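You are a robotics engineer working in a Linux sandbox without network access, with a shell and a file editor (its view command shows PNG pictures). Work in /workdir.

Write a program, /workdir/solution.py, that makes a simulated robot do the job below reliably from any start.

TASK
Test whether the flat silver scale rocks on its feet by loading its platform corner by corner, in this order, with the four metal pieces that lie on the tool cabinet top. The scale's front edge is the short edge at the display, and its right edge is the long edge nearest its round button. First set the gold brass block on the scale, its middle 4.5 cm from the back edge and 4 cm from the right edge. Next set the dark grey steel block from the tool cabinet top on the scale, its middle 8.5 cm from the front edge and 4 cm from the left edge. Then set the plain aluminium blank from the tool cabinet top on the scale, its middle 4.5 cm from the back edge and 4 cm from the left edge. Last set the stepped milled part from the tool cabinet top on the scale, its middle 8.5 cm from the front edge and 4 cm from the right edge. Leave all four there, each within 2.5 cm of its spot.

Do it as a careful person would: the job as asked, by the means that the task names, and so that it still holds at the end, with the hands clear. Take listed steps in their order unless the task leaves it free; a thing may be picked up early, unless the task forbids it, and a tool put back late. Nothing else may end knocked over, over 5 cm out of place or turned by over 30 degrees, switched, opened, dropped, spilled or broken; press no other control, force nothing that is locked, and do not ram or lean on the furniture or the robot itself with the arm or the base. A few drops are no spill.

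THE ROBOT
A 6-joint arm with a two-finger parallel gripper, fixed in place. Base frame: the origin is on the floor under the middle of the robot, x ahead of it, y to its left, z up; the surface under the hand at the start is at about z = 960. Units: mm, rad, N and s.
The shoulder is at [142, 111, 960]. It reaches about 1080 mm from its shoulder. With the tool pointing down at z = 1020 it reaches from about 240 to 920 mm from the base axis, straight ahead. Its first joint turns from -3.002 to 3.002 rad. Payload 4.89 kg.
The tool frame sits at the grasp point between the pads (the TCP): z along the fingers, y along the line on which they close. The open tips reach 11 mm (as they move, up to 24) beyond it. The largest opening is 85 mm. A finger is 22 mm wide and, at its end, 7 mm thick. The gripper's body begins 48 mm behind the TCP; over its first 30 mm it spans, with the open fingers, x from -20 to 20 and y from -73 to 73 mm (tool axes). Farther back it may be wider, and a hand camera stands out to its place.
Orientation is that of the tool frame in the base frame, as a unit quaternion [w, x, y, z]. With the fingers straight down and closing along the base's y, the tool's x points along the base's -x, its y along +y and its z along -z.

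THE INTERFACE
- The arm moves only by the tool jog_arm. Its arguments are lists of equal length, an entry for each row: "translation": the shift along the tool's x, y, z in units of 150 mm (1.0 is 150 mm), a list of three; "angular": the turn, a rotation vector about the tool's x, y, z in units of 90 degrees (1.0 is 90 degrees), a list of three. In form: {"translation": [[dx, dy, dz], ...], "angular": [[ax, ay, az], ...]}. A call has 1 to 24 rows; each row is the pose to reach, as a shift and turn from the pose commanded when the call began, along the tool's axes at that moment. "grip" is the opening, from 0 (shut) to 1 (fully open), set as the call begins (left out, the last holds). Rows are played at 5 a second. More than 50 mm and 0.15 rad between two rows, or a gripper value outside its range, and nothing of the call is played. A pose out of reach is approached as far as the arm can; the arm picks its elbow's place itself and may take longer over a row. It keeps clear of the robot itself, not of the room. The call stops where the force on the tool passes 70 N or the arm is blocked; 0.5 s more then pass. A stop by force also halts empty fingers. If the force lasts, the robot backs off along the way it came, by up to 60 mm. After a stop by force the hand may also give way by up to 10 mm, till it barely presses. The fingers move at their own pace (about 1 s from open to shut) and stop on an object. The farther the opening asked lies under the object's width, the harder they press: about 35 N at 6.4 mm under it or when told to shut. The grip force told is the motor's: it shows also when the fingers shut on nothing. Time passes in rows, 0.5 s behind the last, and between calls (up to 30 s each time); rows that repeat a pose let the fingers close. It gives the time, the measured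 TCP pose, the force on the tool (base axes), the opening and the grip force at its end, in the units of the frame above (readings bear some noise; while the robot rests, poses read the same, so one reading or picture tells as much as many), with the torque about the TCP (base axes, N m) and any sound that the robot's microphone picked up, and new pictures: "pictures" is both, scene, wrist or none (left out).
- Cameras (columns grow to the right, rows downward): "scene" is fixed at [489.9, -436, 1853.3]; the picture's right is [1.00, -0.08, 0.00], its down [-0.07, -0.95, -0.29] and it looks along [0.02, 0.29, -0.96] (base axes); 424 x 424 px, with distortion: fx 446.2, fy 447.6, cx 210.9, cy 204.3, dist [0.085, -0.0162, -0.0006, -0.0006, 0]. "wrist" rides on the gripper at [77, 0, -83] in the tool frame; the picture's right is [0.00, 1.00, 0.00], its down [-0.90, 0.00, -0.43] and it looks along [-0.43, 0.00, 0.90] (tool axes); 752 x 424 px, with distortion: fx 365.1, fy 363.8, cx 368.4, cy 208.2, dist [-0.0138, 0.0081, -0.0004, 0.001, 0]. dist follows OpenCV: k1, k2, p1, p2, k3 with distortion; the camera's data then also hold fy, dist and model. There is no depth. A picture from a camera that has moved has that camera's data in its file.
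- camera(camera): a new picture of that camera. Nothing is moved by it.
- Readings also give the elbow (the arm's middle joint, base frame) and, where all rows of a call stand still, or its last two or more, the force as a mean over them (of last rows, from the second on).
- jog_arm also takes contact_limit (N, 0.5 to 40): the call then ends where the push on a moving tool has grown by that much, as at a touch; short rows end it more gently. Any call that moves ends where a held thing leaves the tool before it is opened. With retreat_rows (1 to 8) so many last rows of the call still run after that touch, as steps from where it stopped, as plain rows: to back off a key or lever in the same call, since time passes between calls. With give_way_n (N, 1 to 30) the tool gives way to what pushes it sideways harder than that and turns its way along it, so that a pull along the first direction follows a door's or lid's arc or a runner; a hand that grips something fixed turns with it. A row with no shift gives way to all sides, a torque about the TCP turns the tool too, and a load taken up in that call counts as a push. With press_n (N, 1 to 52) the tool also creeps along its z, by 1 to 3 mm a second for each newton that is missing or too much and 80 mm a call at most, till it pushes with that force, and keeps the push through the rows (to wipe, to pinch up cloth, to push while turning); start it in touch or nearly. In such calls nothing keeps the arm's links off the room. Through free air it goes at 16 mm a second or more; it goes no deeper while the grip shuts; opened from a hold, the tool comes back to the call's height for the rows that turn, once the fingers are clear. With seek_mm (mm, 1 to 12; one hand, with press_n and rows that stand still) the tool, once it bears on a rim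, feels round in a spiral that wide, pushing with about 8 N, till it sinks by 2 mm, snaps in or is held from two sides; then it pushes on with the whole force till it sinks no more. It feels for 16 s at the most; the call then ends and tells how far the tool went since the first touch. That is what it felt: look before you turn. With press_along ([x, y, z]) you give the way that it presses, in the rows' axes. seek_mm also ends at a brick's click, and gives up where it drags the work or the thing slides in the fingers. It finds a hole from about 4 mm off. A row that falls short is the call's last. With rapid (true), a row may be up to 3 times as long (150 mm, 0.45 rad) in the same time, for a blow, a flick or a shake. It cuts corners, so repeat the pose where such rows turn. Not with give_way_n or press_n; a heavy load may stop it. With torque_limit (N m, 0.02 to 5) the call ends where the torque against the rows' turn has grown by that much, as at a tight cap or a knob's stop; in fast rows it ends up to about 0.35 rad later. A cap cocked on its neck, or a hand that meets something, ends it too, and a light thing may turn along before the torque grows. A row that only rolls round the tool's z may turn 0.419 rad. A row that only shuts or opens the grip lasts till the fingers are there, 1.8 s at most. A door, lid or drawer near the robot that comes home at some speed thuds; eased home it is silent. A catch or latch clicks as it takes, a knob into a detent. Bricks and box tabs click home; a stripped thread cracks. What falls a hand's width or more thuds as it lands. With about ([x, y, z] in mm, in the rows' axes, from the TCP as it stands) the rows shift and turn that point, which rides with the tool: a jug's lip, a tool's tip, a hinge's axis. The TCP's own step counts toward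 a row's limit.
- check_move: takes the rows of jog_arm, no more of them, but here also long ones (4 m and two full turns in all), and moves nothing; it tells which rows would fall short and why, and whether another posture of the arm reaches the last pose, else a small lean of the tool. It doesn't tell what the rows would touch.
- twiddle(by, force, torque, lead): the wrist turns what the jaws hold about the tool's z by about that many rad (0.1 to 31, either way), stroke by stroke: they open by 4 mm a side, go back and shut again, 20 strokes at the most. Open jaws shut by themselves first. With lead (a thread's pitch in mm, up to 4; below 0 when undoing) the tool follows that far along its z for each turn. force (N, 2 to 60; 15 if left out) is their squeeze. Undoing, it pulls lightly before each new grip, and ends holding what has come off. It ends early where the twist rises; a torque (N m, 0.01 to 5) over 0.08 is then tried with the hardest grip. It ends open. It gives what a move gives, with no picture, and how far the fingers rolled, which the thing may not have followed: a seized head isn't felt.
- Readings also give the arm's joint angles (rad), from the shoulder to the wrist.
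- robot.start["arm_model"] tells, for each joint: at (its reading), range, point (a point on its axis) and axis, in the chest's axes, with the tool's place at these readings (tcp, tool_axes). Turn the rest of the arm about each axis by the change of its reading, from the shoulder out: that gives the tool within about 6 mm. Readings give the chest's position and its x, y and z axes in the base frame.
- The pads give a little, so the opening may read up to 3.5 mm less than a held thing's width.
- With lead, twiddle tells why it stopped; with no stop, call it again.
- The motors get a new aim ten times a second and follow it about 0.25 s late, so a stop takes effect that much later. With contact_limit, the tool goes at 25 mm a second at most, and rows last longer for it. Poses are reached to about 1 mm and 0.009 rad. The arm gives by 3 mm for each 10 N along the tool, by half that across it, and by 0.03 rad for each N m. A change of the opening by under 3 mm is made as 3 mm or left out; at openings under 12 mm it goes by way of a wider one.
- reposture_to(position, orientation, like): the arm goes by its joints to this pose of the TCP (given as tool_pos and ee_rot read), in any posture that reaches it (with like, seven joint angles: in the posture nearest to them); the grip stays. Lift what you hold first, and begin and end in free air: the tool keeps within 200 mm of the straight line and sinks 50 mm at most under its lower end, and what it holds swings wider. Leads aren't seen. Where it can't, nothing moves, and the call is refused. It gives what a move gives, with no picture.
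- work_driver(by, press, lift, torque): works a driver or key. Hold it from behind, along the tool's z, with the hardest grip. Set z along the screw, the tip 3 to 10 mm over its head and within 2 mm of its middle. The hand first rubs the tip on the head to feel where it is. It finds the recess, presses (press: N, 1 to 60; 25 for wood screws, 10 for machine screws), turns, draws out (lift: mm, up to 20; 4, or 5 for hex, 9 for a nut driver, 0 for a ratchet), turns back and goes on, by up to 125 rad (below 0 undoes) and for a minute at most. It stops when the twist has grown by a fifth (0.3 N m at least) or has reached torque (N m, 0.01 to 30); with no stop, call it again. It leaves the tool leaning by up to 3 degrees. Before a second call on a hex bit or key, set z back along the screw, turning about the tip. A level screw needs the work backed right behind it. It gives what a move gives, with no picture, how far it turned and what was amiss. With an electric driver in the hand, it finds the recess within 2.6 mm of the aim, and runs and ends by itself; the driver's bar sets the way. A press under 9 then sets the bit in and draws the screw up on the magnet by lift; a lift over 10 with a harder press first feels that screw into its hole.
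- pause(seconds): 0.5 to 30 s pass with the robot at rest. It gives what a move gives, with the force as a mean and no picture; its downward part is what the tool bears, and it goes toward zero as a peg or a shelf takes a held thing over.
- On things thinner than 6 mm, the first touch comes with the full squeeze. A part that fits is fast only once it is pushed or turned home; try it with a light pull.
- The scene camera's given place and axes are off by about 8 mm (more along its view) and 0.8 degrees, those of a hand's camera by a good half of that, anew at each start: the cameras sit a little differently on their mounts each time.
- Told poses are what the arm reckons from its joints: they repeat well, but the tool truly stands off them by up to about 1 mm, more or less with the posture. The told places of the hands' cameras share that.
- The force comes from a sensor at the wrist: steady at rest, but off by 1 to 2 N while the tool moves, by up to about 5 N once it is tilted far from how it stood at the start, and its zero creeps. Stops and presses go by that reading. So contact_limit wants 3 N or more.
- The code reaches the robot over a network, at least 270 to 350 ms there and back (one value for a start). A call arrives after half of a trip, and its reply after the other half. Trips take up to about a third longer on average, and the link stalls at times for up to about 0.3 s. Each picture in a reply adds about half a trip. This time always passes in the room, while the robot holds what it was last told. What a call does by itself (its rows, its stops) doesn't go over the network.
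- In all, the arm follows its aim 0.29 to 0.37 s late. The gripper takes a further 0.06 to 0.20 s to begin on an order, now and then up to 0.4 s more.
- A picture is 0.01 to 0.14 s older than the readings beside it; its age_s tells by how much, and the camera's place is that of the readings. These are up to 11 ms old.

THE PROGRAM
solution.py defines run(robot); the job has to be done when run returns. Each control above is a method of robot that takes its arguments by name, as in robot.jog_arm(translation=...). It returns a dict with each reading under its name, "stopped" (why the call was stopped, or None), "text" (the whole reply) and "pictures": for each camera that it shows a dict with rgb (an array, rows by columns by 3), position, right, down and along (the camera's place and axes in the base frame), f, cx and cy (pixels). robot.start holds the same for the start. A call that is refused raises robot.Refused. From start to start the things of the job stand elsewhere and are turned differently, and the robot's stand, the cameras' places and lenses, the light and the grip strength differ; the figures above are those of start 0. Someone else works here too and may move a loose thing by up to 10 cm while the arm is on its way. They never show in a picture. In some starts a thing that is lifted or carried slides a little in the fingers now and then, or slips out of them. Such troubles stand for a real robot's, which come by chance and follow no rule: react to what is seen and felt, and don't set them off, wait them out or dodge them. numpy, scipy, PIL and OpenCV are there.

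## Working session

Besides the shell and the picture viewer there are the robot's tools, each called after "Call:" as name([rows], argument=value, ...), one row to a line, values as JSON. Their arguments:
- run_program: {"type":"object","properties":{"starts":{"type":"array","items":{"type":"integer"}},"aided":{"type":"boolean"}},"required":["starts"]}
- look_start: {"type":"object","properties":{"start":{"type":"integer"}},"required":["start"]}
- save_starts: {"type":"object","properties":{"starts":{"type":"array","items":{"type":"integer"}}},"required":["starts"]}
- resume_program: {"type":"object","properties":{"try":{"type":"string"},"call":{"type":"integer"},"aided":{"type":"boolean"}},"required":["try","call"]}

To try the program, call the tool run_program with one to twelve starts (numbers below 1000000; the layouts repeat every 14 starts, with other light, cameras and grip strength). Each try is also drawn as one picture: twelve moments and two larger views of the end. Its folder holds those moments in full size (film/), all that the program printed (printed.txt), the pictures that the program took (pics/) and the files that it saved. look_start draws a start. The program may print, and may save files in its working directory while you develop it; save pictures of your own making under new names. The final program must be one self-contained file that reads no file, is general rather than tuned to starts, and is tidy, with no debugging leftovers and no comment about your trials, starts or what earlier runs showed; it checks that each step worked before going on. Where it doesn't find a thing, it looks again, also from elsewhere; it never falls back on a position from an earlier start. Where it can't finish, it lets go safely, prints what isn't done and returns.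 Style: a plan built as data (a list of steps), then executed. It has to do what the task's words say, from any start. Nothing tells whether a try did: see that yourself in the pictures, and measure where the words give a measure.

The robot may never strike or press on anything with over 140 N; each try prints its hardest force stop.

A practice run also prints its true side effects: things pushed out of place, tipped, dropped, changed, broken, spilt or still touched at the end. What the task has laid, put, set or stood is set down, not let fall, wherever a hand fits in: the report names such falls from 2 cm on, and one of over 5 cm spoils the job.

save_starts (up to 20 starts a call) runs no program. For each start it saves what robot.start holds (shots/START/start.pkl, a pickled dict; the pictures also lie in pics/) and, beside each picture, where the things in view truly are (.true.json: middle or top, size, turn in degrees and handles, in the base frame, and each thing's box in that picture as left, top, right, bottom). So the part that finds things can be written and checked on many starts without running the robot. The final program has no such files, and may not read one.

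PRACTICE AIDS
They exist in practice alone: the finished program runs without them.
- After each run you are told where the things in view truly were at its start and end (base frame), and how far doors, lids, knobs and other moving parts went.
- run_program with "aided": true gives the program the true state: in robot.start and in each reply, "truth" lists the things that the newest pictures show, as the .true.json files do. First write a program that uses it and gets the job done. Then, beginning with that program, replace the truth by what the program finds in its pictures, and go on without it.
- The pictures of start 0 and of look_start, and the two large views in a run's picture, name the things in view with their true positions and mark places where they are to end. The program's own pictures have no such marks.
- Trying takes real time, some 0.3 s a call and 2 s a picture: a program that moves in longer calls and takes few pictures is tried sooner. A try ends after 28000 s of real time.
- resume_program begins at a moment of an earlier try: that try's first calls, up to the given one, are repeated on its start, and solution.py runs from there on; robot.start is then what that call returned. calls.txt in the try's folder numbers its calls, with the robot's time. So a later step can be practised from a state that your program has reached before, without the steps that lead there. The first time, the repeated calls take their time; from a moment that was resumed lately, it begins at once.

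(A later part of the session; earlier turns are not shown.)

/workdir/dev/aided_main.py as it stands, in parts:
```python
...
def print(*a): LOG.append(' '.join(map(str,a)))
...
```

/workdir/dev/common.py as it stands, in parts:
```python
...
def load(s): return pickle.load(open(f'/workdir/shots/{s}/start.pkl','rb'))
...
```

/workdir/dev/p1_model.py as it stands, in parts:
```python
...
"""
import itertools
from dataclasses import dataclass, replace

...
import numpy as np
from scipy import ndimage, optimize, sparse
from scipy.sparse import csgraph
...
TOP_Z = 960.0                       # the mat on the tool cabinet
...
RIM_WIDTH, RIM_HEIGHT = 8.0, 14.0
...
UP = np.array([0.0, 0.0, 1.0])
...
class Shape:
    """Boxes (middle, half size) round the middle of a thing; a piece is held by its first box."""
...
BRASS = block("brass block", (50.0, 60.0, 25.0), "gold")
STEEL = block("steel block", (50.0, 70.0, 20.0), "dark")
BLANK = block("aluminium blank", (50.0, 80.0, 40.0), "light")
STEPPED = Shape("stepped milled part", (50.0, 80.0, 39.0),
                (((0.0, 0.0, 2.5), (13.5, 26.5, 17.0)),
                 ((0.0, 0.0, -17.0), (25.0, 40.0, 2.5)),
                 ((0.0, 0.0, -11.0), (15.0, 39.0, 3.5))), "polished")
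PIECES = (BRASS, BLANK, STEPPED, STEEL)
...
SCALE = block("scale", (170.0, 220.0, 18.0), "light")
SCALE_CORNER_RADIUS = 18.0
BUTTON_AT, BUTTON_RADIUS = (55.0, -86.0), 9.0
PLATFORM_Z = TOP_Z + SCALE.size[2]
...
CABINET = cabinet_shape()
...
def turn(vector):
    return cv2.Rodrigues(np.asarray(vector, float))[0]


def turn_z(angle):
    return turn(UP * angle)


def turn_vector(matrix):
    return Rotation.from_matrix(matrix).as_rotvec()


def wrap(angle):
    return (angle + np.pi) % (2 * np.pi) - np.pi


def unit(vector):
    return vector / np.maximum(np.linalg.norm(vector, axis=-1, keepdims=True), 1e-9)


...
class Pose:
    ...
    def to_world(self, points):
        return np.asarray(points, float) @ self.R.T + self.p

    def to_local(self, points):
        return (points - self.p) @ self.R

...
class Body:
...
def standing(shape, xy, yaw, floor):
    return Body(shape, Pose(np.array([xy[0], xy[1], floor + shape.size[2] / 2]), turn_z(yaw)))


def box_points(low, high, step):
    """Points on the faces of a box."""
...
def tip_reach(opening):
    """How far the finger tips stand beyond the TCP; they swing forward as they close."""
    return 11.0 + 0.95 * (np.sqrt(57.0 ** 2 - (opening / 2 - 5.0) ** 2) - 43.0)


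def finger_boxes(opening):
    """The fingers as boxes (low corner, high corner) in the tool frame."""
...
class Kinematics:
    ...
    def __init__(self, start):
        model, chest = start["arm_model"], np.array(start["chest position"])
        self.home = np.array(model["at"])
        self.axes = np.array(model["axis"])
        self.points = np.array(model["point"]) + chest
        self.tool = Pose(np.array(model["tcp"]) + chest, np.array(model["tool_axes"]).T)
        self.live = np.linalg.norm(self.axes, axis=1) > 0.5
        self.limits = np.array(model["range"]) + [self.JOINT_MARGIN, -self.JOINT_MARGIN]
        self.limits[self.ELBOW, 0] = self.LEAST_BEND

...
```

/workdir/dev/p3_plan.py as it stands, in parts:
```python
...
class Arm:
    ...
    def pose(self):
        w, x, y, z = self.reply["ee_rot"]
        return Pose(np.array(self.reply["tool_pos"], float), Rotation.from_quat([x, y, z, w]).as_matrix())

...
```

View /workdir/dev/o.png

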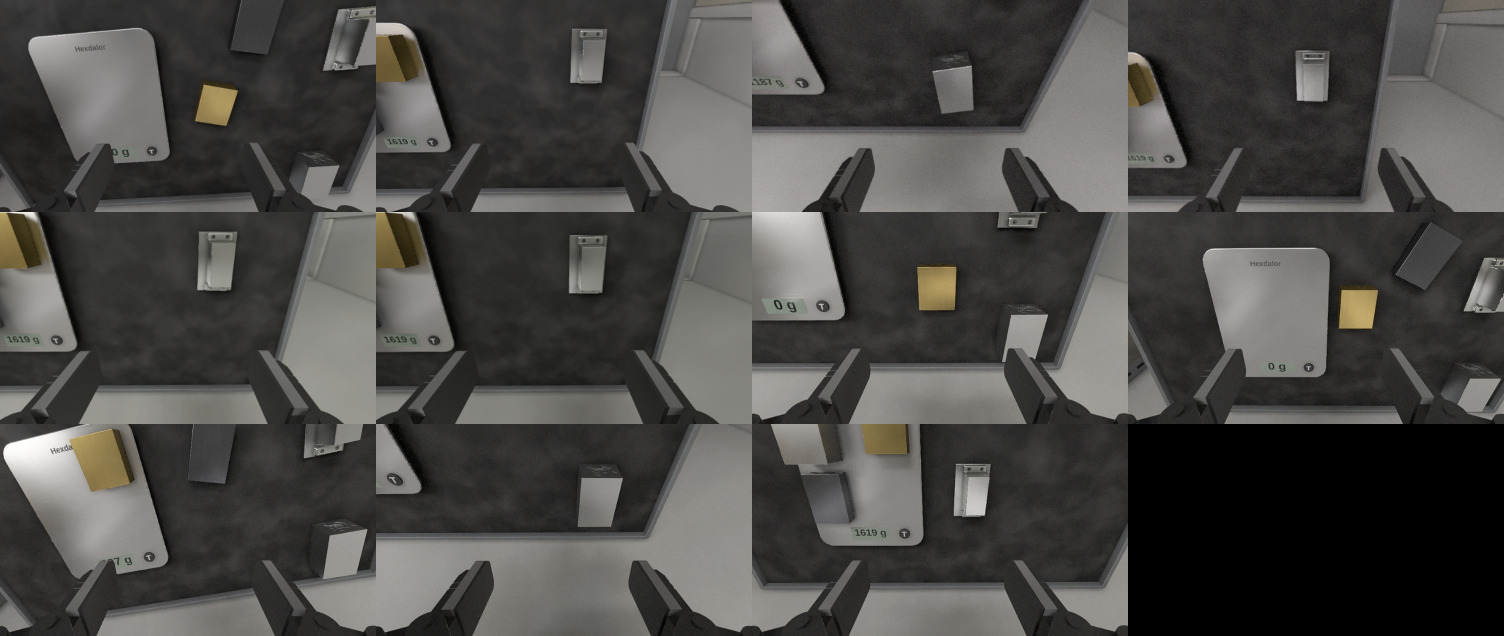

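```bash
cd /workdir/dev; cat > p2_vision.py <<'E'


# ---------------------------------------------------------------- pictures

NO_SHIFT = Pose(np.zeros(3), np.eye(3))


def sample(image, pixels):
    flat = pixels.reshape(-1, pixels.shape[-2], 2).astype(np.float32)
    values = cv2.remap(image, flat, None, cv2.INTER_LINEAR, borderMode=cv2.BORDER_REPLICATE)
    return values.reshape(pixels.shape[:-1] + image.shape[2:])


class View:
    """A picture with its camera. The mount is the camera's true place seen from its told one."""

    def __init__(self, picture, mount=NO_SHIFT, tool=None, opening=None, hand_margin=6):
        self.picture, self.mount = picture, mount
        axes = np.array([picture[key] for key in ("right", "down", "along")], float).T
        self.told = Pose(np.array(picture["position"], float), axes)
        rgb = cv2.GaussianBlur(picture["rgb"].astype(np.float32), (0, 0), 1.0)
        self.grey = rgb.mean(2)
        self.gold = (rgb[..., 0] - rgb[..., 2]) / (3 * self.grey + 30)
        self.tones = {False: np.sqrt(self.grey + 4)}
        self.tones[True] = self.tones[False] + 5 * self.gold
        self.slopes = {golden: np.dstack(np.gradient(tone)[::-1]) for golden, tone in self.tones.items()}
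        self.noise = {golden: max(0.022, 1.5 * float(np.median(np.abs(slope))))
                      for golden, slope in self.slopes.items()}
        self.clear = np.zeros(self.grey.shape, np.uint8)
        self.clear[3:-3, 3:-3] = 1
        if tool is not None:
            self.mask_hand(tool, opening, hand_margin)

    def mask_hand(self, tool, opening, margin):
        hand = np.zeros_like(self.clear)
        tip = tip_reach(opening)
        links = [((-19, side * 5, tip - 75), (19, side * (opening / 2 + 32), tip - 46)) for side in (-1, 1)]
        for low, high in finger_boxes(opening) + links:
            outline = self.project(tool.to_world(box_points(low, high, 100)))
            cv2.fillConvexPoly(hand, cv2.convexHull(outline.astype(np.int32)), 1)
        self.clear[cv2.dilate(hand, np.ones((2 * margin + 1,) * 2, np.uint8)) > 0] = 0

    @property
    def camera(self):
        return self.told @ self.mount

    def project(self, points, mount=None):
        local = (self.told @ (mount or self.mount)).to_local(points)
        depth = np.maximum(local[..., 2], 1.0)
        x, y = np.clip(local[..., 0] / depth, -1.5, 1.5), np.clip(local[..., 1] / depth, -1.5, 1.5)
        k1, k2, p1, p2, k3 = self.picture.get("dist", np.zeros(5))
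        r2 = x * x + y * y
        swell = 1 + r2 * (k1 + r2 * (k2 + r2 * k3))
        u = x * swell + 2 * p1 * x * y + p2 * (r2 + 2 * x * x)
        v = y * swell + p1 * (r2 + 2 * y * y) + 2 * p2 * x * y
        focal = self.picture["f"], self.picture.get("fy", self.picture["f"])
        return np.stack([focal[0] * u + self.picture["cx"], focal[1] * v + self.picture["cy"]], -1)

    def shows(self, pixels):
        limit = np.array(self.clear.shape[::-1]) - 1
        at = np.clip(np.rint(pixels), 0, limit).astype(int)
        return self.clear[at[..., 1], at[..., 0]] > 0

    def hidden(self, points, body, grown):
        """Which points lie behind the body, taken as that much larger all round."""
        eye = body.pose.to_local(self.camera.p)
        ray = body.pose.to_local(points) - eye
        ray[np.abs(ray) < 1e-9] = 1e-9
        behind = np.zeros(points.shape[:-1], bool)
        for middle, half in body.shape.boxes:
            reach = np.add(half, grown)
            a, b = (middle - reach - eye) / ray, (middle + reach - eye) / ray
            enter, leave = np.minimum(a, b).max(-1), np.maximum(a, b).min(-1)
            behind |= (enter < leave) & (enter > 0) & (enter < 1)
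        return behind

    def sees(self, points, body, occluders):
        seen = self.shows(self.project(points))
        if body.shape is not CABINET:
            seen &= ~self.hidden(points, body, -0.6)
        for other in occluders:
            if other.shape is not SCALE:
                seen &= ~self.hidden(points, other, 1.5)
        return seen


# ---------------------------------------------------------------- fitting shapes to pictures

@dataclass(frozen=True, eq=False)
class Outline:
    """Points along a shape's edges. The major ones bound its upper faces and should always show."""
    points: np.ndarray
    tangents: np.ndarray
    edge: np.ndarray
    major: np.ndarray


def upper_side(body):
    """The body's axis that points most nearly up or down, and which of the two."""
    axis = int(np.argmax(np.abs(body.pose.R[2])))
    return axis, int(np.sign(body.pose.R[2, axis]))


@functools.cache
def outline_of(shape, axis, sign):
    edges = []
    if shape is SCALE or shape is CABINET:
        corner = SCALE_CORNER_RADIUS if shape is SCALE else 4.0
        height = shape.size[2] / 2 - 1 if shape is SCALE else RIM_HEIGHT
        half = np.array([shape.size[0] / 2, shape.size[1] / 2, 0])
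        for quarter in range(4):
            out, along = turn_z(quarter * np.pi / 2).T[:2]
            middle, run = half * out + height * UP, (np.abs(half @ along) - corner) * along
            edges.append((middle - run, middle + run, True))
    else:
        for middle, half in shape.boxes[:2]:
            for run_axis, a, b in itertools.product(range(3), (-1, 1), (-1, 1)):
                signs = np.roll([0, a, b], run_axis)
                run = np.eye(3)[run_axis] * (half[run_axis] - 2)
                major = signs[axis] == sign
                if major or min(half) > 4:
                    edges.append((middle + signs * half - run, middle + signs * half + run, major))
    step = max(2.5, max(shape.size) / 70)
    columns = []
    for number, (a, b, major) in enumerate(edges):
        count = int(np.linalg.norm(b - a) / step) + 2
        columns.append((np.linspace(a, b, count), [unit(b - a)] * count, [number] * count, [major] * count))
    return Outline(*(np.concatenate(column) for column in zip(*columns)))


@dataclass(frozen=True, eq=False)
class Matches:
    """For the outline points in view: the picture's edge that lies nearest across each."""
    view: View
    points: np.ndarray
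    pixels: np.ndarray
    normals: np.ndarray
    offsets: np.ndarray
    weights: np.ndarray
    edge: np.ndarray
    major: np.ndarray

    def misses(self, pose, mount=None):
        across = ((self.view.project(pose.to_world(self.points), mount) - self.pixels) * self.normals).sum(-1)
        return across - self.offsets

    @property
    def trust(self):
        return self.weights * np.where(self.major, 1.0, 0.35)


def match_edges(view, body, occluders, radius):
    outline = outline_of(body.shape, *upper_side(body))
    world = body.pose.to_world(outline.points)
    seen = np.flatnonzero(view.sees(world, body, occluders))
    if len(seen) < 8:
        return None
    pixels = view.project(world[seen])
    along = unit(view.project(world[seen] + outline.tangents[seen] @ body.pose.R.T) - pixels)
    normals = np.c_[along[:, 1], -along[:, 0]]
    steps = np.arange(-radius - 1, radius + 1.1, 0.5)
    probes = pixels[:, None] + steps[:, None] * normals[:, None]
    golden = body.shape is BRASS
    slope = sample(view.slopes[golden], probes)
    across, sideways = np.einsum("nsk,nk->ns", slope, normals), np.einsum("nsk,nk->ns", slope, along)
    edge = outline.edge[seen]
    neighbours = (edge[:, None] == edge) & (np.abs(seen[:, None] - seen) <= 1)
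    blend = neighbours / neighbours.sum(1, keepdims=True)
    across, sideways = blend @ across, blend @ sideways
    if body.shape is CABINET or body.shape is SCALE:
        outward = np.sign(((pixels - view.project(body.pose.p)) * normals).sum(-1, keepdims=True))
        across = np.maximum(across * outward * (1 if body.shape is CABINET else -1), 0)
    strength = np.abs(across)
    contrast = np.maximum(strength - 1.5 * np.abs(sideways) - 1.2 * view.noise[golden], 0) / view.noise[golden]
    weight = (contrast / (contrast + (6.0 if body.shape is SCALE else 1.0)) * view.shows(probes))[:, 1:-1]
    before, here, after = strength[:, :-2], strength[:, 1:-1], strength[:, 2:]
    weight = weight * (here >= before) * (here > after)
    pick = np.argmax(weight * np.exp(-(steps[1:-1] / (radius + 1)) ** 2), 1)
    rows = np.arange(len(seen))
    fine = ((before - after) / np.minimum(2 * (before - 2 * here + after), -1e-9))[rows, pick]
    offsets = steps[1:-1][pick] + 0.5 * np.clip(fine, -0.5, 0.5)
    return Matches(view, outline.points[seen], pixels, normals, offsets, weight[rows, pick], edge,
                   outline.major[seen])


def solve(misses, trust, spread, tolerance, rounds=3):
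    """The parameters that make the misses small, heeding outliers little; spread is their likely size."""
    x, nudge = np.zeros(len(spread)), 1e-3 * np.asarray(spread)
    for _ in range(rounds):
        miss = misses(x)
        jacobian = np.stack([(misses(x + d) - miss) / d.sum() for d in np.diag(nudge)], 1)
        weighted = jacobian.T * (trust / (1 + (miss / tolerance) ** 2))
        prior = np.diag(1 / np.square(spread))
        x = x - np.linalg.solve(weighted @ jacobian + prior, weighted @ miss + prior @ x)
    return x


FLAT_SPREAD, FREE_SPREAD = (8.0, 8.0, 0.2), (8.0, 8.0, 0.2, 5.0, 0.15, 0.15)


def nudged(pose, x):
    """The pose shifted by x[:2] and turned by x[2]; raised by x[3] and tilted by x[4:] if given."""
    x = np.r_[x, np.zeros(6 - len(x))]
    return Pose(pose.p + x[[0, 1, 3]], turn(x[[4, 5, 2]]) @ pose.R)


def fit(views, body, occluders, radii=(7, 4, 2), spread=FLAT_SPREAD):
    """The body moved onto the edges in the pictures."""
    for radius in radii:
        found = [m for m in (match_edges(view, body, occluders, radius) for view in views) if m]
        if not found:
            break
        x = solve(lambda x: np.concatenate([m.misses(nudged(body.pose, x)) for m in found]),
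                  np.concatenate([m.trust for m in found]), spread, max(0.8, radius / 2.5))
        body = Body(body.shape, nudged(body.pose, x))
    return body


@dataclass(frozen=True, eq=False)
class Sighting:
    """How well the pictures bear out a body; the first four are shares from 0 to 1."""
    in_view: float
    support: float
    weak_side: float
    minor_support: float
    looks_right: bool
    body: Body

    @property
    def score(self):
        return (self.looks_right * min(1.0, 0.4 + self.in_view)
                * (0.62 * self.support + 0.28 * self.weak_side + 0.1 * self.minor_support))


def top_face(body, inset=4.0):
    axis, sign = upper_side(body)
    middle, half = (np.array(v) for v in body.shape.boxes[0])
    reach = np.maximum(half - inset, 0)
    spans = [[sign * half[k]] if k == axis else np.linspace(-reach[k], reach[k], 7) for k in range(3)]
    return body.pose.to_world(middle + np.array(list(itertools.product(*spans))))


def likeness(look, grey, gold):
    """Whether spots of this brightness and yellowness may belong to a thing of that look."""
    if look == "gold":
        return gold > 0.12
    low, high = {"mat": (5, 52), "dark": (30, 105), "light": (60, 255), "polished": (35, 255)}[look]
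    return (gold < 0.10) & (grey > low) & (grey <= high)


def judge(views, body, occluders):
    outline = outline_of(body.shape, *upper_side(body))
    hits, edges, majors, alike, in_view = [], [], [], [], 0.0
    slack = 2.2 if body.shape is CABINET else 1.6
    for view in views:
        found = match_edges(view, body, occluders, 2)
        if found is None:
            continue
        hits.append(np.minimum(found.weights / 0.6, 1) * np.exp(-(found.offsets / slack) ** 4))
        edges.append(found.edge)
        majors.append(found.major)
        in_view = max(in_view, found.major.sum() / outline.major.sum())
        if body.shape is not CABINET:
            face = top_face(body)
            pixels = view.project(face[view.sees(face, body, occluders)])
            if len(pixels):
                alike.append(likeness(body.shape.look, sample(view.grey, pixels), sample(view.gold, pixels)))
    if not hits or not np.concatenate(majors).any():
        return Sighting(0.0, 0.0, 0.0, 0.0, False, body)
    hits, edges, majors = np.concatenate(hits), np.concatenate(edges), np.concatenate(majors)
    sides = [hits[edges == e].mean() for e in np.unique(edges[majors]) if (edges == e).sum() >= 5]
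    weak = np.mean(sorted(sides)[:max(1, len(sides) // 3)]) if len(sides) >= 2 else 0.0
    looks_right = body.shape is CABINET or (bool(alike) and np.concatenate(alike).mean() > 0.6)
    minor = hits[~majors].mean() if (~majors).any() else hits.mean()
    return Sighting(in_view, hits[majors].mean(), weak, minor, looks_right, body)


def find_rectangles(view, size, height, look, middle, reach, count):
    """Likely places (x, y, yaw) of a level rectangle at that height, within reach of the middle."""
    cell = min(max(size) / 50, 5.0) if max(size) > 80 else 1.6
    half = int((reach + max(size) / 2) / cell) + 2
    offsets = np.arange(-half, half + 1) * cell
    xs, ys = np.meshgrid(middle[0] + offsets, middle[1] + offsets)
    pixels = view.project(np.dstack([xs, ys, np.full_like(xs, height)]))
    golden = look == "gold"
    shown = cv2.erode(view.shows(pixels).astype(np.float32), np.ones((3, 3), np.uint8))
    tone = cv2.GaussianBlur(sample(view.tones[golden], pixels), (0, 0), 0.7)
    alike = likeness(look, sample(view.grey, pixels), sample(view.gold, pixels))
    layers = np.dstack([*(slope * shown for slope in np.gradient(tone)[::-1]), shown,
                        shown * alike]).astype(np.float32)
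    knee = 2.5 * view.noise[golden] * (3 if max(size) > 80 else 1)
    found = []
    for angle in np.linspace(0, np.pi / 2, int(np.pi / 2 * max(size) / cell / 4.0), endpoint=False):
        cos, sin = np.cos(angle), np.sin(angle)
        spin = np.array([[cos, -sin, half * (1 - cos + sin)], [sin, cos, half * (1 - sin - cos)]])
        gx, gy, seen, inside = cv2.split(cv2.warpAffine(layers, spin, tone.shape,
                                                        flags=cv2.INTER_LINEAR | cv2.WARP_INVERSE_MAP))
        slopes = np.abs(gx * cos + gy * sin), np.abs(gy * cos - gx * sin)
        edges = [np.maximum(slopes[k] - slopes[1 - k], 0) for k in (0, 1)]
        edges = [e / (e + knee) + 0.3 * (1 - seen) for e in edges]
        for quarter, (w, h) in enumerate((size, size[::-1])):
            w, h = w / cell, h / cell
            upright, level = cv2.blur(edges[0], (1, int(h - 2))), cv2.blur(edges[1], (int(w - 2), 1))
            sides = [np.roll(upright, round(s * w / 2), 1) for s in (-1, 1)]
            sides += [np.roll(level, round(s * h / 2), 0) for s in (-1, 1)]
            inner = int(w - 4), int(h - 4)
            cover = cv2.blur(seen, inner)
            score = (sum(sides) / 4 + 0.5 * np.minimum.reduce(sides)
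                     + 0.6 * np.minimum(cv2.blur(inside, inner) / (cover + 0.05), 0.85)) * (cover > 0.35)
            for _ in range(3):
                _, best, _, at = cv2.minMaxLoc(score)
                cv2.circle(score, at, 8, 0, -1)
                xy = middle[:2] + (spin @ [*at, 1] - half) * cell
                if best > 0.6 and np.linalg.norm(xy - middle[:2]) < reach:
                    found.append((best, *xy, angle + quarter * np.pi / 2))
    kept = []
    for _, x, y, yaw in sorted(found, reverse=True):
        if len(kept) < count and all(np.hypot(x - a, y - b) > 4 * cell or abs(wrap(2 * (yaw - c))) > 0.5
                                     for a, b, c in kept):
            kept.append((x, y, yaw))
    return kept


def search(views, shape, floors, occluders, middle, reach, lying=False, count=4):
    """Sightings of a shape standing level (or lying on a side) on one of the floors, best first."""
    rests = [turn([0, np.pi / 2, 0]), turn([np.pi / 2, 0, 0])] if lying else [np.eye(3)]
    sightings = []
    for view, floor, rest in itertools.product(views, floors, rests):
        tall = np.abs(rest @ shape.size)[2]
        for box_middle, box_half in shape.boxes[:1 if lying or shape is not STEPPED else 2]:
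            offset, half = rest @ box_middle, np.abs(rest @ box_half)
            height = floor + tall / 2 + offset[2] + half[2]
            for x, y, yaw in find_rectangles(view, tuple(2 * half[:2]), height, shape.look, middle, reach, count):
                place = np.array([x, y, floor + tall / 2]) - turn_z(yaw) @ (offset * [1, 1, 0])
                body = fit([view], Body(shape, Pose(place, turn_z(yaw) @ rest)), occluders, radii=(5, 3, 2))
                if len(views) > 1:
                    body = fit(views, body, occluders, radii=(3, 2))
                sightings.append(judge(views, body, occluders))
    return sorted(sightings, key=lambda sighting: -sighting.score)


def face_scale_forward(views, scale, occluders):
    """The scale turned so that its button is at the front right, or None if that doesn't show."""
    angles = np.linspace(0, 2 * np.pi, 16, endpoint=False)
    ring = np.c_[np.cos(angles), np.sin(angles), np.zeros(16)]
    options = [Body(SCALE, Pose(scale.pose.p, turn_z(angle) @ scale.pose.R)) for angle in (0, np.pi)]
    darkness = []
    for option in options:
        values = [0.0]
        for view in views:
            points = option.pose.to_world(np.vstack([0.7 * ring, 1.6 * ring]) * BUTTON_RADIUS + [*BUTTON_AT, 10.0])
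            if view.sees(points, option, occluders).all():
                grey = sample(view.grey, view.project(points))
                values.append(1 - np.median(grey[:16]) / np.median(grey[16:]))
        darkness.append(max(values))
    best = int(np.argmax(darkness))
    return options[best] if darkness[best] > 0.22 and darkness[best] > 2 * darkness[1 - best] else None


def calibrate(sighted):
    """The hand camera's mount from (view, body) pairs that show the same things from several sides."""
    shapes = list({body.shape: None for _, body in sighted})
    poses = {body.shape: body.pose for _, body in sighted}
    found = []
    for view, body in sighted:
        if abs(wrap(body.pose.yaw - poses[body.shape].yaw)) > np.pi / 2:
            body = Body(body.shape, Pose(body.pose.p, turn_z(np.pi) @ body.pose.R))
        occluders = [other for seen_in, other in sighted if seen_in is view and other.shape is not body.shape]
        found.append((match_edges(view, body, occluders, 3), shapes.index(body.shape)))

    def misses(x):
        mount = Pose(x[:3], turn(x[3:6]))
        moved = [nudged(poses[shape], x[6 + 3 * k:9 + 3 * k]) for k, shape in enumerate(shapes)]
        return np.concatenate([m.misses(moved[k], mount) for m, k in found])

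    trust = np.concatenate([m.trust for m, _ in found])
    x = solve(misses, trust, (2.0,) * 3 + (0.004,) * 3 + (20.0, 20.0, 0.3) * len(shapes), 1.0, rounds=12)
    return Pose(x[:3], turn(x[3:6])), np.median(np.abs(misses(x))[trust > 0.3])
E
sed -i 's/^import itertools/import functools\nimport itertools/; s/^from dataclasses import dataclass, replace/from dataclasses import dataclass/; s/import ndimage, optimize, sparse/import ndimage, sparse/' p1_model.py
cat > lib.py <<'E'
import pickle,glob,time,sys,os
_src=''.join(open('/workdir/dev/'+f).read() for f in ('p1_model.py','p2_vision.py','p3_plan.py','p4_job.py') if os.path.exists('/workdir/dev/'+f))
open('/workdir/dev/allsrc.py','w').write(_src)
from allsrc import *
np.set_printoptions(precision=1,suppress=True,linewidth=200)
NAMES={'brass block':BRASS,'steel block':STEEL,'aluminium blank':BLANK,'unchecked part':STEPPED,'parts scale':SCALE}
def tool_of(l):
    w,x,y,z=l['ee_rot']; return Pose(np.array(l['tool_pos']),Rotation.from_quat([x,y,z,w]).as_matrix())
def wview(l,mount=NO_SHIFT,m=6): return View(l['pictures']['wrist'],mount,tool_of(l),l['grip_width'],m)
def truths(L):
    W={};out=[]
    for l in L:
        for t in l.get('truth',[]):
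            if t['name'] in NAMES: W[NAMES[t['name']]]=Body(NAMES[t['name']],Pose(np.array(t['centre'])+[0,0,{BRASS:.5,STEPPED:-.5}.get(NAMES[t['name']],0)],turn_z(np.radians(t['yaw']))))
            if t['name']=='top tool cabinet drawer': W[CABINET]=Body(CABINET,Pose(np.array([t['centre'][0]+72,t['centre'][1]-72,TOP_Z]),turn_z(np.radians(-135))))
        out.append(dict(W))
    return out
def draw(view,bodies,scale=1,gamma=.7):
    im=(255*(view.picture['rgb']/255.)**gamma).astype(np.uint8)
    edge=cv2.morphologyEx(view.clear,cv2.MORPH_GRADIENT,np.ones((2,2),np.uint8))>0; im[edge]=(0,120,255)
    im=cv2.resize(im,None,fx=scale,fy=scale,interpolation=cv2.INTER_CUBIC)
    for b in bodies:
        o=outline_of(b.shape,*upper_side(b)); P=b.pose.to_world(o.points); s=view.sees(P,b,[x for x in bodies if x is not b and x.shape is not CABINET])
        for uv,m in zip(view.project(P)[s],o.major[s]): cv2.circle(im,tuple(np.rint((uv+.5)*scale-.5).astype(int).tolist()),1 if scale>1 else 0,(255,0,0) if m else (0,255,0),-1)
    return im
def save(im,n='o'): cv2.imwrite(f'/workdir/dev/{n}.png',im[...,::-1])
RUNS=sorted(glob.glob('/workdir/runs/00[34]_*'),key=lambda d:int(d.split('start')[1]))
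E
cat > t6.py <<'E'
from lib import *
M={}
for d in RUNS:
    L=pickle.load(open(d+'/log.pkl','rb'));T=truths(L)[4];t0=time.time()
    sighted=[];txt=''
    for l in L[1:5]:
        v=wview(l,m=22);occ=[]
        for sh in (SCALE,*PIECES):
            S=search([v],sh,[TOP_Z],occ,T[CABINET].pose.p,400)
            ok=S and np.linalg.norm(S[0].body.pose.p-T[sh].pose.p)<15
            txt+=' '+(f'{S[0].score:.2f}'[1:]+(' ' if ok else '!') if S else ' -- ')
            if S and S[0].score>.7: sighted.append((v,S[0].body));occ.append(S[0].body)
        txt+='|'
    mount,res=calibrate(sighted);M[d]=(mount.p,mount.R)
    views=[wview(l,mount) for l in L[1:5]]
    err=[(fit(views,T[sh],[T[x] for x in PIECES if x is not sh]).pose.p-T[sh].pose.p)[:2] for sh in (SCALE,*PIECES)]
    print(d[-7:],txt,mount.p,np.degrees(turn_vector(mount.R)),round(res,2),np.linalg.norm(err,axis=1),round(time.time()-t0))
pickle.dump(M,open('mounts.pkl','wb'))
E
python3 t6.py
```

```text
_start0  .96  .68  .92  .50  .93 | .64  .80  .89  .31! .28!| .73  .48  .30! .19! .46!| .55  .66  .71! .41! .82 | [-1.3  1.7  3.8] [-0.1 -0.1  0.4] 0.37 [1.3 1.1 2.1 2.  1. ] 26
_start1  .77  .91  .45! .78  .97 | .78  .97  .50  .49  .98 | .51! .92  .75  .26! .31!| .46! .77  .28! .24! .84 | [ 1.8  3.5 -4.4] [ 0.1 -0.1  0.8] 0.36 [1.  0.7 0.6 1.7 0.6] 25
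_start2  .83  .94  .68! .59  .91 | .87  .88  .88  .28! .82 | .51! .61  .77  .25! .41!| .63  .87  .46! .65  .93 | [2.  1.9 3.3] [ 0.3  0.1 -0.3] 0.24 [1.5 1.4 1.2 0.1 1.3] 22
_start3  .46  .85  .38! .48  .83 | .60  .47  .76  .36  .67 | .52! .52  .29! .24! .42!| .45! .70  .26! .35! .90 | [2.8 2.9 6.1] [ 0.2 -0.1 -0.1] 0.32 [1.4 0.5 0.8 0.6 0.8] 23
_start4  .42  .62  .88  .40! .83 | .59  .54  .74! .23! .58 | .50! .67  .32! .22! .27!| .49  .37! .26! .30! .63 | [ 0.  -1.   4.1] [ 0.4 -0.3 -0.1] 0.6 [1.5 0.9 1.2 0.6 0.3] 24
_start5  .53  .33! .44! .84  .98 | .71  .96  .94  .65  .95 | .51! .96  .29! .27! .37!| .46! .85  .54! .52  .86 | [-4.9  1.4 -4.7] [-0.1  0.2  0.1] 0.32 [1.6 1.5 1.3 0.2 2. ] 23
_start6  .22! .33  .71! .26! .39 | .61  .38  .40! .36  .50!| .51! .46  .30! .22! .25!| .47! .88  .26! .24! .33 | [-0.   0.1 -0.1] [0.3 0.1 0.1] 0.29 [3.3 0.8 3.6 0.4 2.5] 25
_start7  .63  .86  .66! .59  .94 | .76  .89  .90  .44  .43!| .51! .78  .27! .23! .41!| .60  .87  .28! .26! .72 | [0.1 3.1 4.9] [ 0.2 -0.2  0.1] 0.3 [1.4 0.9 0.2 1.3 1.3] 24
_start8  .39  .95  .51! .88  .93 | .74! .98  .88  .29  .46!| .42  .60  .33! .27! .18!| .54  .45  .28! .22! .62 | [-0.2  0.2 -3.5] [-0.3  0.6 -0. ] 0.24 [4.3 6.1 6.2 5.  6.3] 30
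_start9  .36  .96  .93  .62  .96 | .73! .93  .88  .57  .92 | .42  .77  .28! .28! .27!| .61  .77  .28! .23! .91 | [-1.2 -2.  -7.5] [-0.2 -0.1 -0. ] 0.3 [1.6 0.4 0.7 1.9 0.8] 34
start10  .97  .46  .35! .62  .98 | .79  .94  .62  .44  .41!| .95  .96  .32! .24! .32!| .96  .60! .30! .21! .89 | [ 5.5 -1.7 -1.7] [ 0.5 -0.1  0.2] 0.25 [1.9 2.  2.5 1.8 0.7] 29
start11  .93  .83  .44! .50  .85 | .76  .77  .84! .28! .00!| .79  .69  .76  .20! .32!| .99  .89  .28! .20! .83 | [-0.9 -4.7 -2.1] [ 0.4 -0.   0. ] 0.3 [0.8 0.4 0.8 1.3 0.3] 26
start12  .99  .95  .70! .67  .98 | .95  .93  .96  .18! .35!| .55  .94  .75  .25! .37!| .53  .92  .49! .67  .86 | [-7.7 -0.5 -2.5] [0.2 0.3 0.1] 0.32 [1.4 1.1 2.  1.3 0.1] 26
start13  .76  .79  .75  .36  .87 | .80  .61  .58  .30! .68 | .66  .41  .33! .29! .36!| .64  .74  .52! .43! .79 | [-2.4  0.7  4.6] [ 0.  -0.3  0.3] 0.39 [2.8 2.8 1.8 1.5 2.4] 25
```

```bash
cd /workdir/dev; cat > t7.py <<'E'
from lib import *
M=pickle.load(open('mounts.pkl','rb'));ims=[]
for d,i in ((RUNS[6],1),(RUNS[6],2),(RUNS[9],1),(RUNS[9],4)):
    L=pickle.load(open(d+'/log.pkl','rb'));T=truths(L)[4]
    v=wview(L[i],Pose(*M[d]));print(v.noise)
    for sh in T:
        occ=[b for b in T.values() if b.shape not in (sh,CABINET)]
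        T[sh]=fit([v],T[sh],occ);j=judge([v],T[sh],occ);print(sh.name,np.round([j.in_view,j.support,j.weak_side,j.minor_support,j.looks_right],2).tolist())
    ims.append(draw(v,list(T.values())))
save(np.vstack([np.hstack(ims[:2]),np.hstack(ims[2:])]))
E
python3 t7.py
```

```text
{False: 0.023294270038604736, True: 0.023611485958099365}
brass block [1.0, 0.36, 0.0, 0.51, 1.0]
steel block [1.0, 0.28, 0.0, 0.17, 1.0]
aluminium blank [1.0, 0.55, 0.0, 0.7, 1.0]
stepped milled part [0.78, 0.46, 0.0, 0.34, 1.0]
scale [1.0, 0.5, 0.0, 0.5, 1.0]
tool cabinet [0.44, 0.87, 0.8, 0.87, 1.0]
{False: 0.022, True: 0.022}
brass block [1.0, 0.39, 0.0, 0.24, 1.0]
steel block [0.26, 0.71, 0.33, 0.0, 0.0]
aluminium blank [1.0, 0.45, 0.0, 0.6, 1.0]
stepped milled part [0.57, 0.32, 0.0, 0.0, 1.0]
scale [0.54, 0.36, 0.0, 0.36, 1.0]
tool cabinet [0.33, 0.92, 0.88, 0.92, 1.0]
{False: 0.04146730899810791, True: 0.04259544610977173}
brass block [0.92, 0.97, 0.91, 0.69, 1.0]
steel block [1.0, 1.0, 0.99, 0.7, 1.0]
aluminium blank [1.0, 1.0, 0.99, 0.45, 1.0]
stepped milled part [0.77, 0.63, 0.22, 0.63, 1.0]
tool cabinet [0.48, 0.71, 0.44, 0.71, 1.0]
scale [1.0, 1.0, 0.99, 1.0, 1.0]
{False: 0.04170495271682739, True: 0.04283881187438965}
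brass block [0.62, 1.0, 0.99, 0.41, 1.0]
steel block [0.8, 0.97, 0.85, 0.86, 1.0]
aluminium blank [0.0, 0.0, 0.0, 0.0, 0.0]
stepped milled part [0.45, 0.85, 0.0, 0.84, 1.0]
tool cabinet [0.11, 1.0, 1.0, 1.0, 1.0]
scale [0.57, 0.87, 0.0, 0.87, 1.0]
```

View /workdir/dev/o.png

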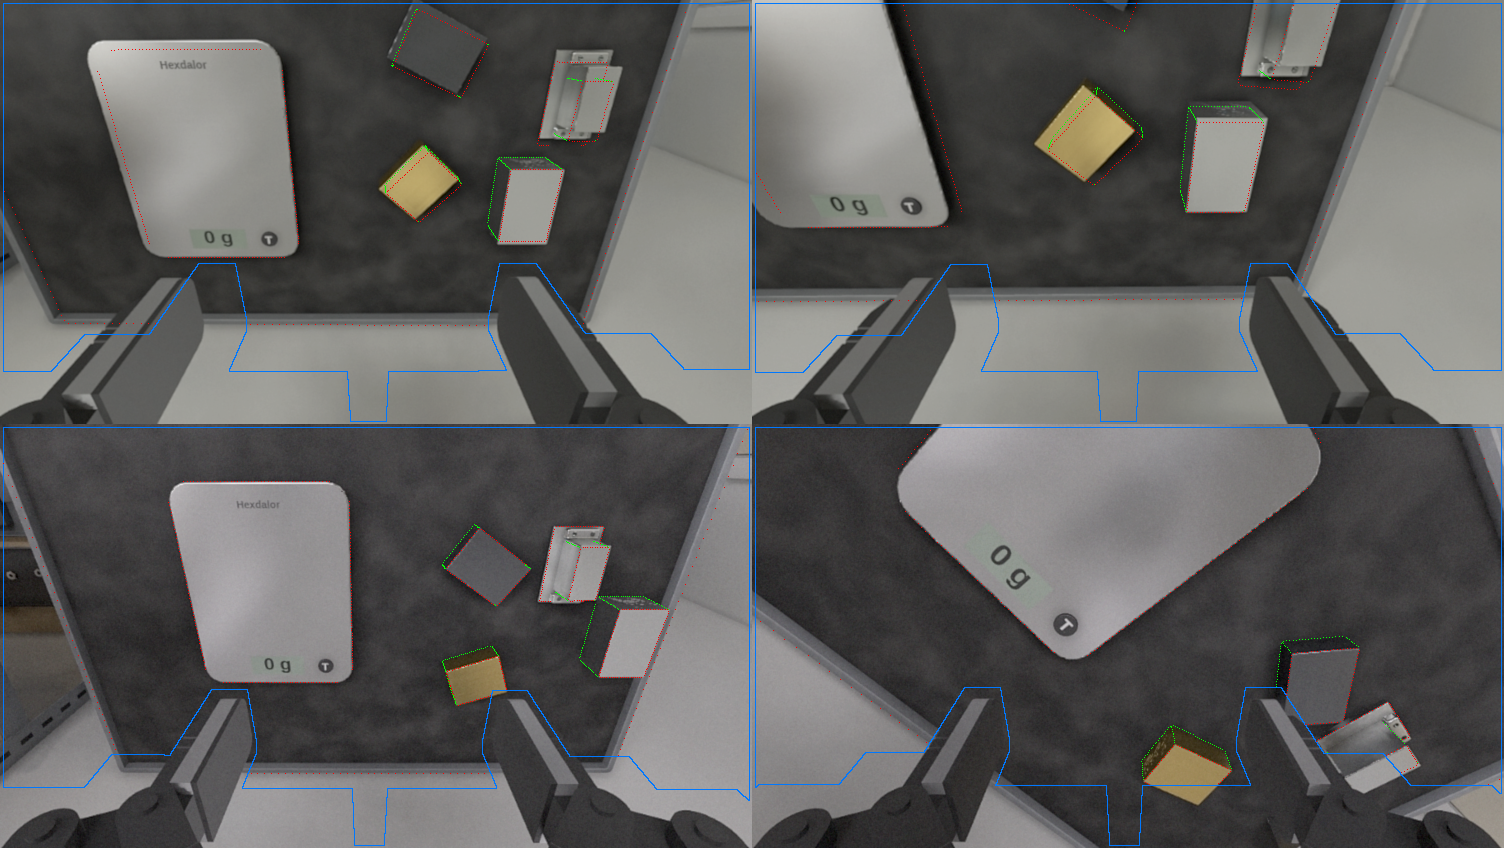

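```bash
cd /workdir/dev; python3 - <<'E'
s=open('p2_vision.py').read()
s=s.replace('''def face_scale_forward(''','''def rough_scale(view, middle, reach):
    """The best sighting of the scale by a camera whose place isn't known well, or None."""
    bodies = [fit([view], standing(SCALE, (x, y), yaw, TOP_Z), [], (22, 14, 8, 4, 2), FREE_SPREAD)
              for x, y, yaw in find_rectangles(view, SCALE.size[:2], PLATFORM_Z, SCALE.look, middle, reach, 3)]
    return max((judge([view], body, []) for body in bodies), key=lambda sighting: sighting.score, default=None)


def face_scale_forward(''')
s=s.replace('''    poses = {body.shape: body.pose for _, body in sighted}
''','''    poses = {body.shape: standing(body.shape, body.pose.p, body.pose.yaw, TOP_Z).pose for _, body in sighted}
''')
s=s.replace("body = Body(body.shape, Pose(body.pose.p, turn_z(np.pi) @ body.pose.R))","body = Body(body.shape, Pose(body.pose.p, body.pose.R @ turn_z(np.pi)))")
s=s.replace('''    x = solve(misses, trust, (2.0,) * 3 + (0.004,) * 3 + (20.0, 20.0, 0.3) * len(shapes), 1.0, rounds=12)
''','''    x = solve(misses, trust, (2.0,) * 3 + (0.004,) * 3 + (20.0, 20.0, 0.3) * len(shapes), (30, 10, 4, 2, 1, 1, 1))
''')
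s=s.replace("def solve(misses, trust, spread, tolerance, rounds=3):","def solve(misses, trust, spread, tolerances):").replace("    for _ in range(rounds):\n        miss","    for tolerance in tolerances:\n        miss")
s=s.replace("spread, max(0.8, radius / 2.5))","spread, [max(0.8, radius / 2.5)] * 3)")
open('p2_vision.py','w').write(s)
E
cat > t6.py <<'E'
from lib import *
M={}
for d in RUNS:
    L=pickle.load(open(d+'/log.pkl','rb'));T=truths(L)[4];t0=time.time()
    sighted=[];txt=''
    for l in L[0:5]:
        v=wview(l,m=30);S=rough_scale(v,T[CABINET].pose.p,400)
        ok=S and np.linalg.norm(S.body.pose.p-T[SCALE].pose.p)<25
        txt+=' '+(f'{S.score:.2f}'[1:]+(' ' if ok else '!') if S else ' -- ')
        if S and S.score>.7 and S.in_view>.55: sighted.append((v,S.body))
    mount,res=calibrate(sighted);m1=mount
    def errs(mount):
        views=[wview(l,mount) for l in L[1:5]]
        return np.linalg.norm([(fit(views,T[sh],[T[x] for x in PIECES if x is not sh]).pose.p-T[sh].pose.p)[:2] for sh in (SCALE,*PIECES)],axis=1)
    e1=errs(mount)
    sighted=[]
    for l in L[0:6]:
        v=wview(l,mount)
        for sh in (SCALE,BRASS,STEEL,BLANK):
            occ=[T[x] for x in PIECES if x is not sh];b=fit([v],T[sh],occ);j=judge([v],b,occ)
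            if j.score>.7: sighted.append((v,b))
    mount,res=calibrate(sighted);M[d]=(mount.p,mount.R)
    print(d[-7:],txt,m1.p,e1,mount.p,np.degrees(turn_vector(mount.R)),round(res,2),errs(mount),round(time.time()-t0))
pickle.dump(M,open('mounts.pkl','wb'))
E
python3 t6.py
```

```text
_start0  .00  .00  .92  .00  .00  [-1.7  1.   3.2] [1.6 1.3 1.4 1.6 0.6] [-1.7  1.2  3.6] [-0.2  0.   0.2] 0.41 [1.6 1.1 1.1 1.2 0.3] 6
_start1  .00  .00  .96  .00  .00  [ 2.4  4.4 -5.3] [0.8 0.8 0.3 2.4 1. ] [ 2.5  4.  -5.1] [ 0.2 -0.2  0.8] 0.42 [0.8 0.8 0.3 2.  0.8] 6
_start2  .00  .00  .94  .00  .00  [2.9 1.9 2.2] [0.7 1.5 2.  1.8 0.8] [3.  1.4 2.8] [ 0.3  0.  -0.2] 0.31 [0.9 1.3 1.5 0.7 0.7] 5
_start3  .00  .00  .93  .00  .00  [-0.1  0.4  6.8] [0.5 1.1 1.  0.4 0.4] [-0.   0.   7.3] [-0.3  0.1  0.6] 0.39 [0.4 1.2 1.4 0.7 0.5] 5
_start4  .85  .00  .96  .00  .00  [-2.5 -3.2  2.3] [0.6 0.4 0.5 2.  1.2] [-1.7 -3.3  2.8] [ 0.3 -0.   0.3] 0.33 [0.8 0.5 0.1 1.6 0.9] 5
_start5  .00  .00  .00  .00  .00  [-4.2  0.9 -5.2] [1.6 1.1 0.9 0.7 1.8] [-4.9  0.7 -5.2] [-0.2  0.2  0. ] 0.33 [1.6 1.2 0.8 0.8 1.9] 5
_start6  .00  .00  .90  .00  .00  [ 4.5  2.3 14.8] [0.7 1.  1.9 2.4 0.8] [ 4.9  2.8 15.7] [0.  0.2 0.1] 0.35 [1.  1.  1.5 1.2 0.8] 5
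_start7  .00  .00  .96  .00  .00  [0.2 3.4 3.8] [1.1 1.1 0.6 2.1 0.4] [0.6 3.  4.3] [ 0.2 -0.2  0.2] 0.28 [1.2 0.9 0.2 1.5 0.9] 5
_start8  .99  .00  .91  .00  .00  [ 5.7 -0.8 -8.1] [0.2 1.  0.8 2.1 1.1] [ 5.8 -1.1 -7.7] [-0.2  0.4 -0.1] 0.25 [0.3 1.2 1.1 1.6 1. ] 5
_start9  .41! .00  .85  .00  .98  [-0.9 -1.3 -9. ] [1.6 1.  1.4 3.  1.5] [-0.5 -1.1 -8.4] [-0.  -0.2 -0.1] 0.3 [1.3 0.7 1.  2.1 1. ] 5
start10  .00  .00  .90  .00  .00  [ 5.  -1.5 -2.1] [1.8 2.1 2.3 2.6 1.3] [ 5.  -1.7 -1.7] [ 0.5 -0.1  0.3] 0.29 [1.8 1.9 2.3 2.  0.8] 5
start11  .00  .00  .97  .00  .00  [-1.5 -4.7 -2.4] [0.7 0.5 0.7 1.8 0.6] [-1.1 -5.2 -1.6] [ 0.4 -0.  -0. ] 0.36 [0.7 0.4 1.3 1.  0.5] 5
start12  .00  .00  .97  .00  .00  [-8.6 -0.6 -4. ] [1.3 0.9 1.8 2.6 1. ] [-7.7 -0.5 -3.5] [0.2 0.3 0.1] 0.38 [1.4 1.  1.7 1.8 0.8] 5
start13  .00  .00  .82  .00  .94  [-5.6  1.8  3.4] [1.7 1.1 0.8 1.3 1.2] [-4.5  0.7  4.3] [-0.1 -0.4  0.3] 0.43 [1.4 1.7 1.6 1.8 1.7] 5
```

```bash
cd /workdir/dev; cat > t8.py <<'E'
from lib import *
import allsrc
M=pickle.load(open('mounts.pkl','rb'));data=[];ims=[]
for d in RUNS:
    L=pickle.load(open(d+'/log.pkl','rb'));TT=truths(L);mount=Pose(*M[d])
    for i,l in enumerate(L):
        if 'wrist' in l.get('pictures',{}) and (l['tag'] in('survey','lost','final') or l['tag'].startswith('hover')):
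            data.append((wview(l,mount),TT[max(i,4)],d,l['tag']))
def dims(sh,make,x0,n=4):
    x=np.array(x0,float)
    for it in range(n):
        S=make(x);rows=[]
        for d in RUNS:
            groups={}
            for v,T,dd,tag in data:
                if dd==d: groups.setdefault(tuple(T[sh].pose.p.round()),[]).append((v,T))
            for g in groups.values():
                T=g[0][1];occ=[T[k] for k in PIECES if k is not sh]
                b=fit([v for v,_ in g],Body(S,T[sh].pose),occ,(5,3))
                for v,T in g:
                    m=match_edges(v,b,[T[k] for k in PIECES if k is not sh],4 if it<2 else 2)
                    if m and m.major.sum()>60: rows.append((m,b))
        o0=outline_of(S,2,1)
        def mis(dx):
            out=[]
            for m,b in rows:
                out.append(((m.view.project(b.pose.to_world(warp(m.points,m.edge,x,dx)))-m.pixels)*m.normals).sum(-1)-m.offsets)
            return np.concatenate(out)
        dx=solve(mis,np.concatenate([m.trust for m,_ in rows]),[1.]*len(x),[1.5,1,1]);x+=dx;print(x.round(2).tolist())
    return S
def make(x): return Shape('s',(50.,80.,39.),(((x[6],x[7],(x[2]-14.5)/2),(x[0],x[1],(x[2]+14.5)/2)),((0,0,(x[5]-19.5)/2),(x[3],x[4],(x[5]+19.5)/2)),STEPPED.boxes[2]),'polished')
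def warp(P,e,x,dx):
    boss=(e<12)[:,None]
    return np.where(boss,P*[1+dx[0]/x[0],1+dx[1]/x[1],1]+np.c_[0*e+dx[6],0*e+dx[7],dx[2]*(P[:,2]>x[2]-.1)],P*[1+dx[3]/x[3],1+dx[4]/x[4],1]+[0,0,dx[5]])
S=dims(STEPPED,make,[13.5,26.5,19.5,25,40,-14.5,0,0],5)
for v,T,d,tag in [r for r in data if r[3].startswith('hover step')][:3]+[r for r in data if r[3].startswith('hover alu')][4:7]:
    b=fit([v],Body(S,T[STEPPED].pose),[]);u=v.project(b.pose.p).astype(int).clip(85,[752-85,424-85])*3
    ims.append(draw(v,[b],3)[u[1]-255:u[1]+255,u[0]-255:u[0]+255])
save(np.vstack([np.hstack(ims[:3]),np.hstack(ims[3:])]))
E
python3 t8.py
```

```text
[13.99, 26.94, 19.62, 25.37, 40.12, -14.43, 1.37, 0.53]
[13.92, 27.03, 19.51, 25.36, 40.22, -14.29, 1.71, 0.74]
[13.89, 27.05, 19.47, 25.31, 40.3, -14.19, 1.89, 0.85]
[13.88, 27.07, 19.46, 25.29, 40.34, -14.1, 2.0, 0.91]
[13.87, 27.08, 19.46, 25.27, 40.36, -14.04, 2.06, 0.94]
```

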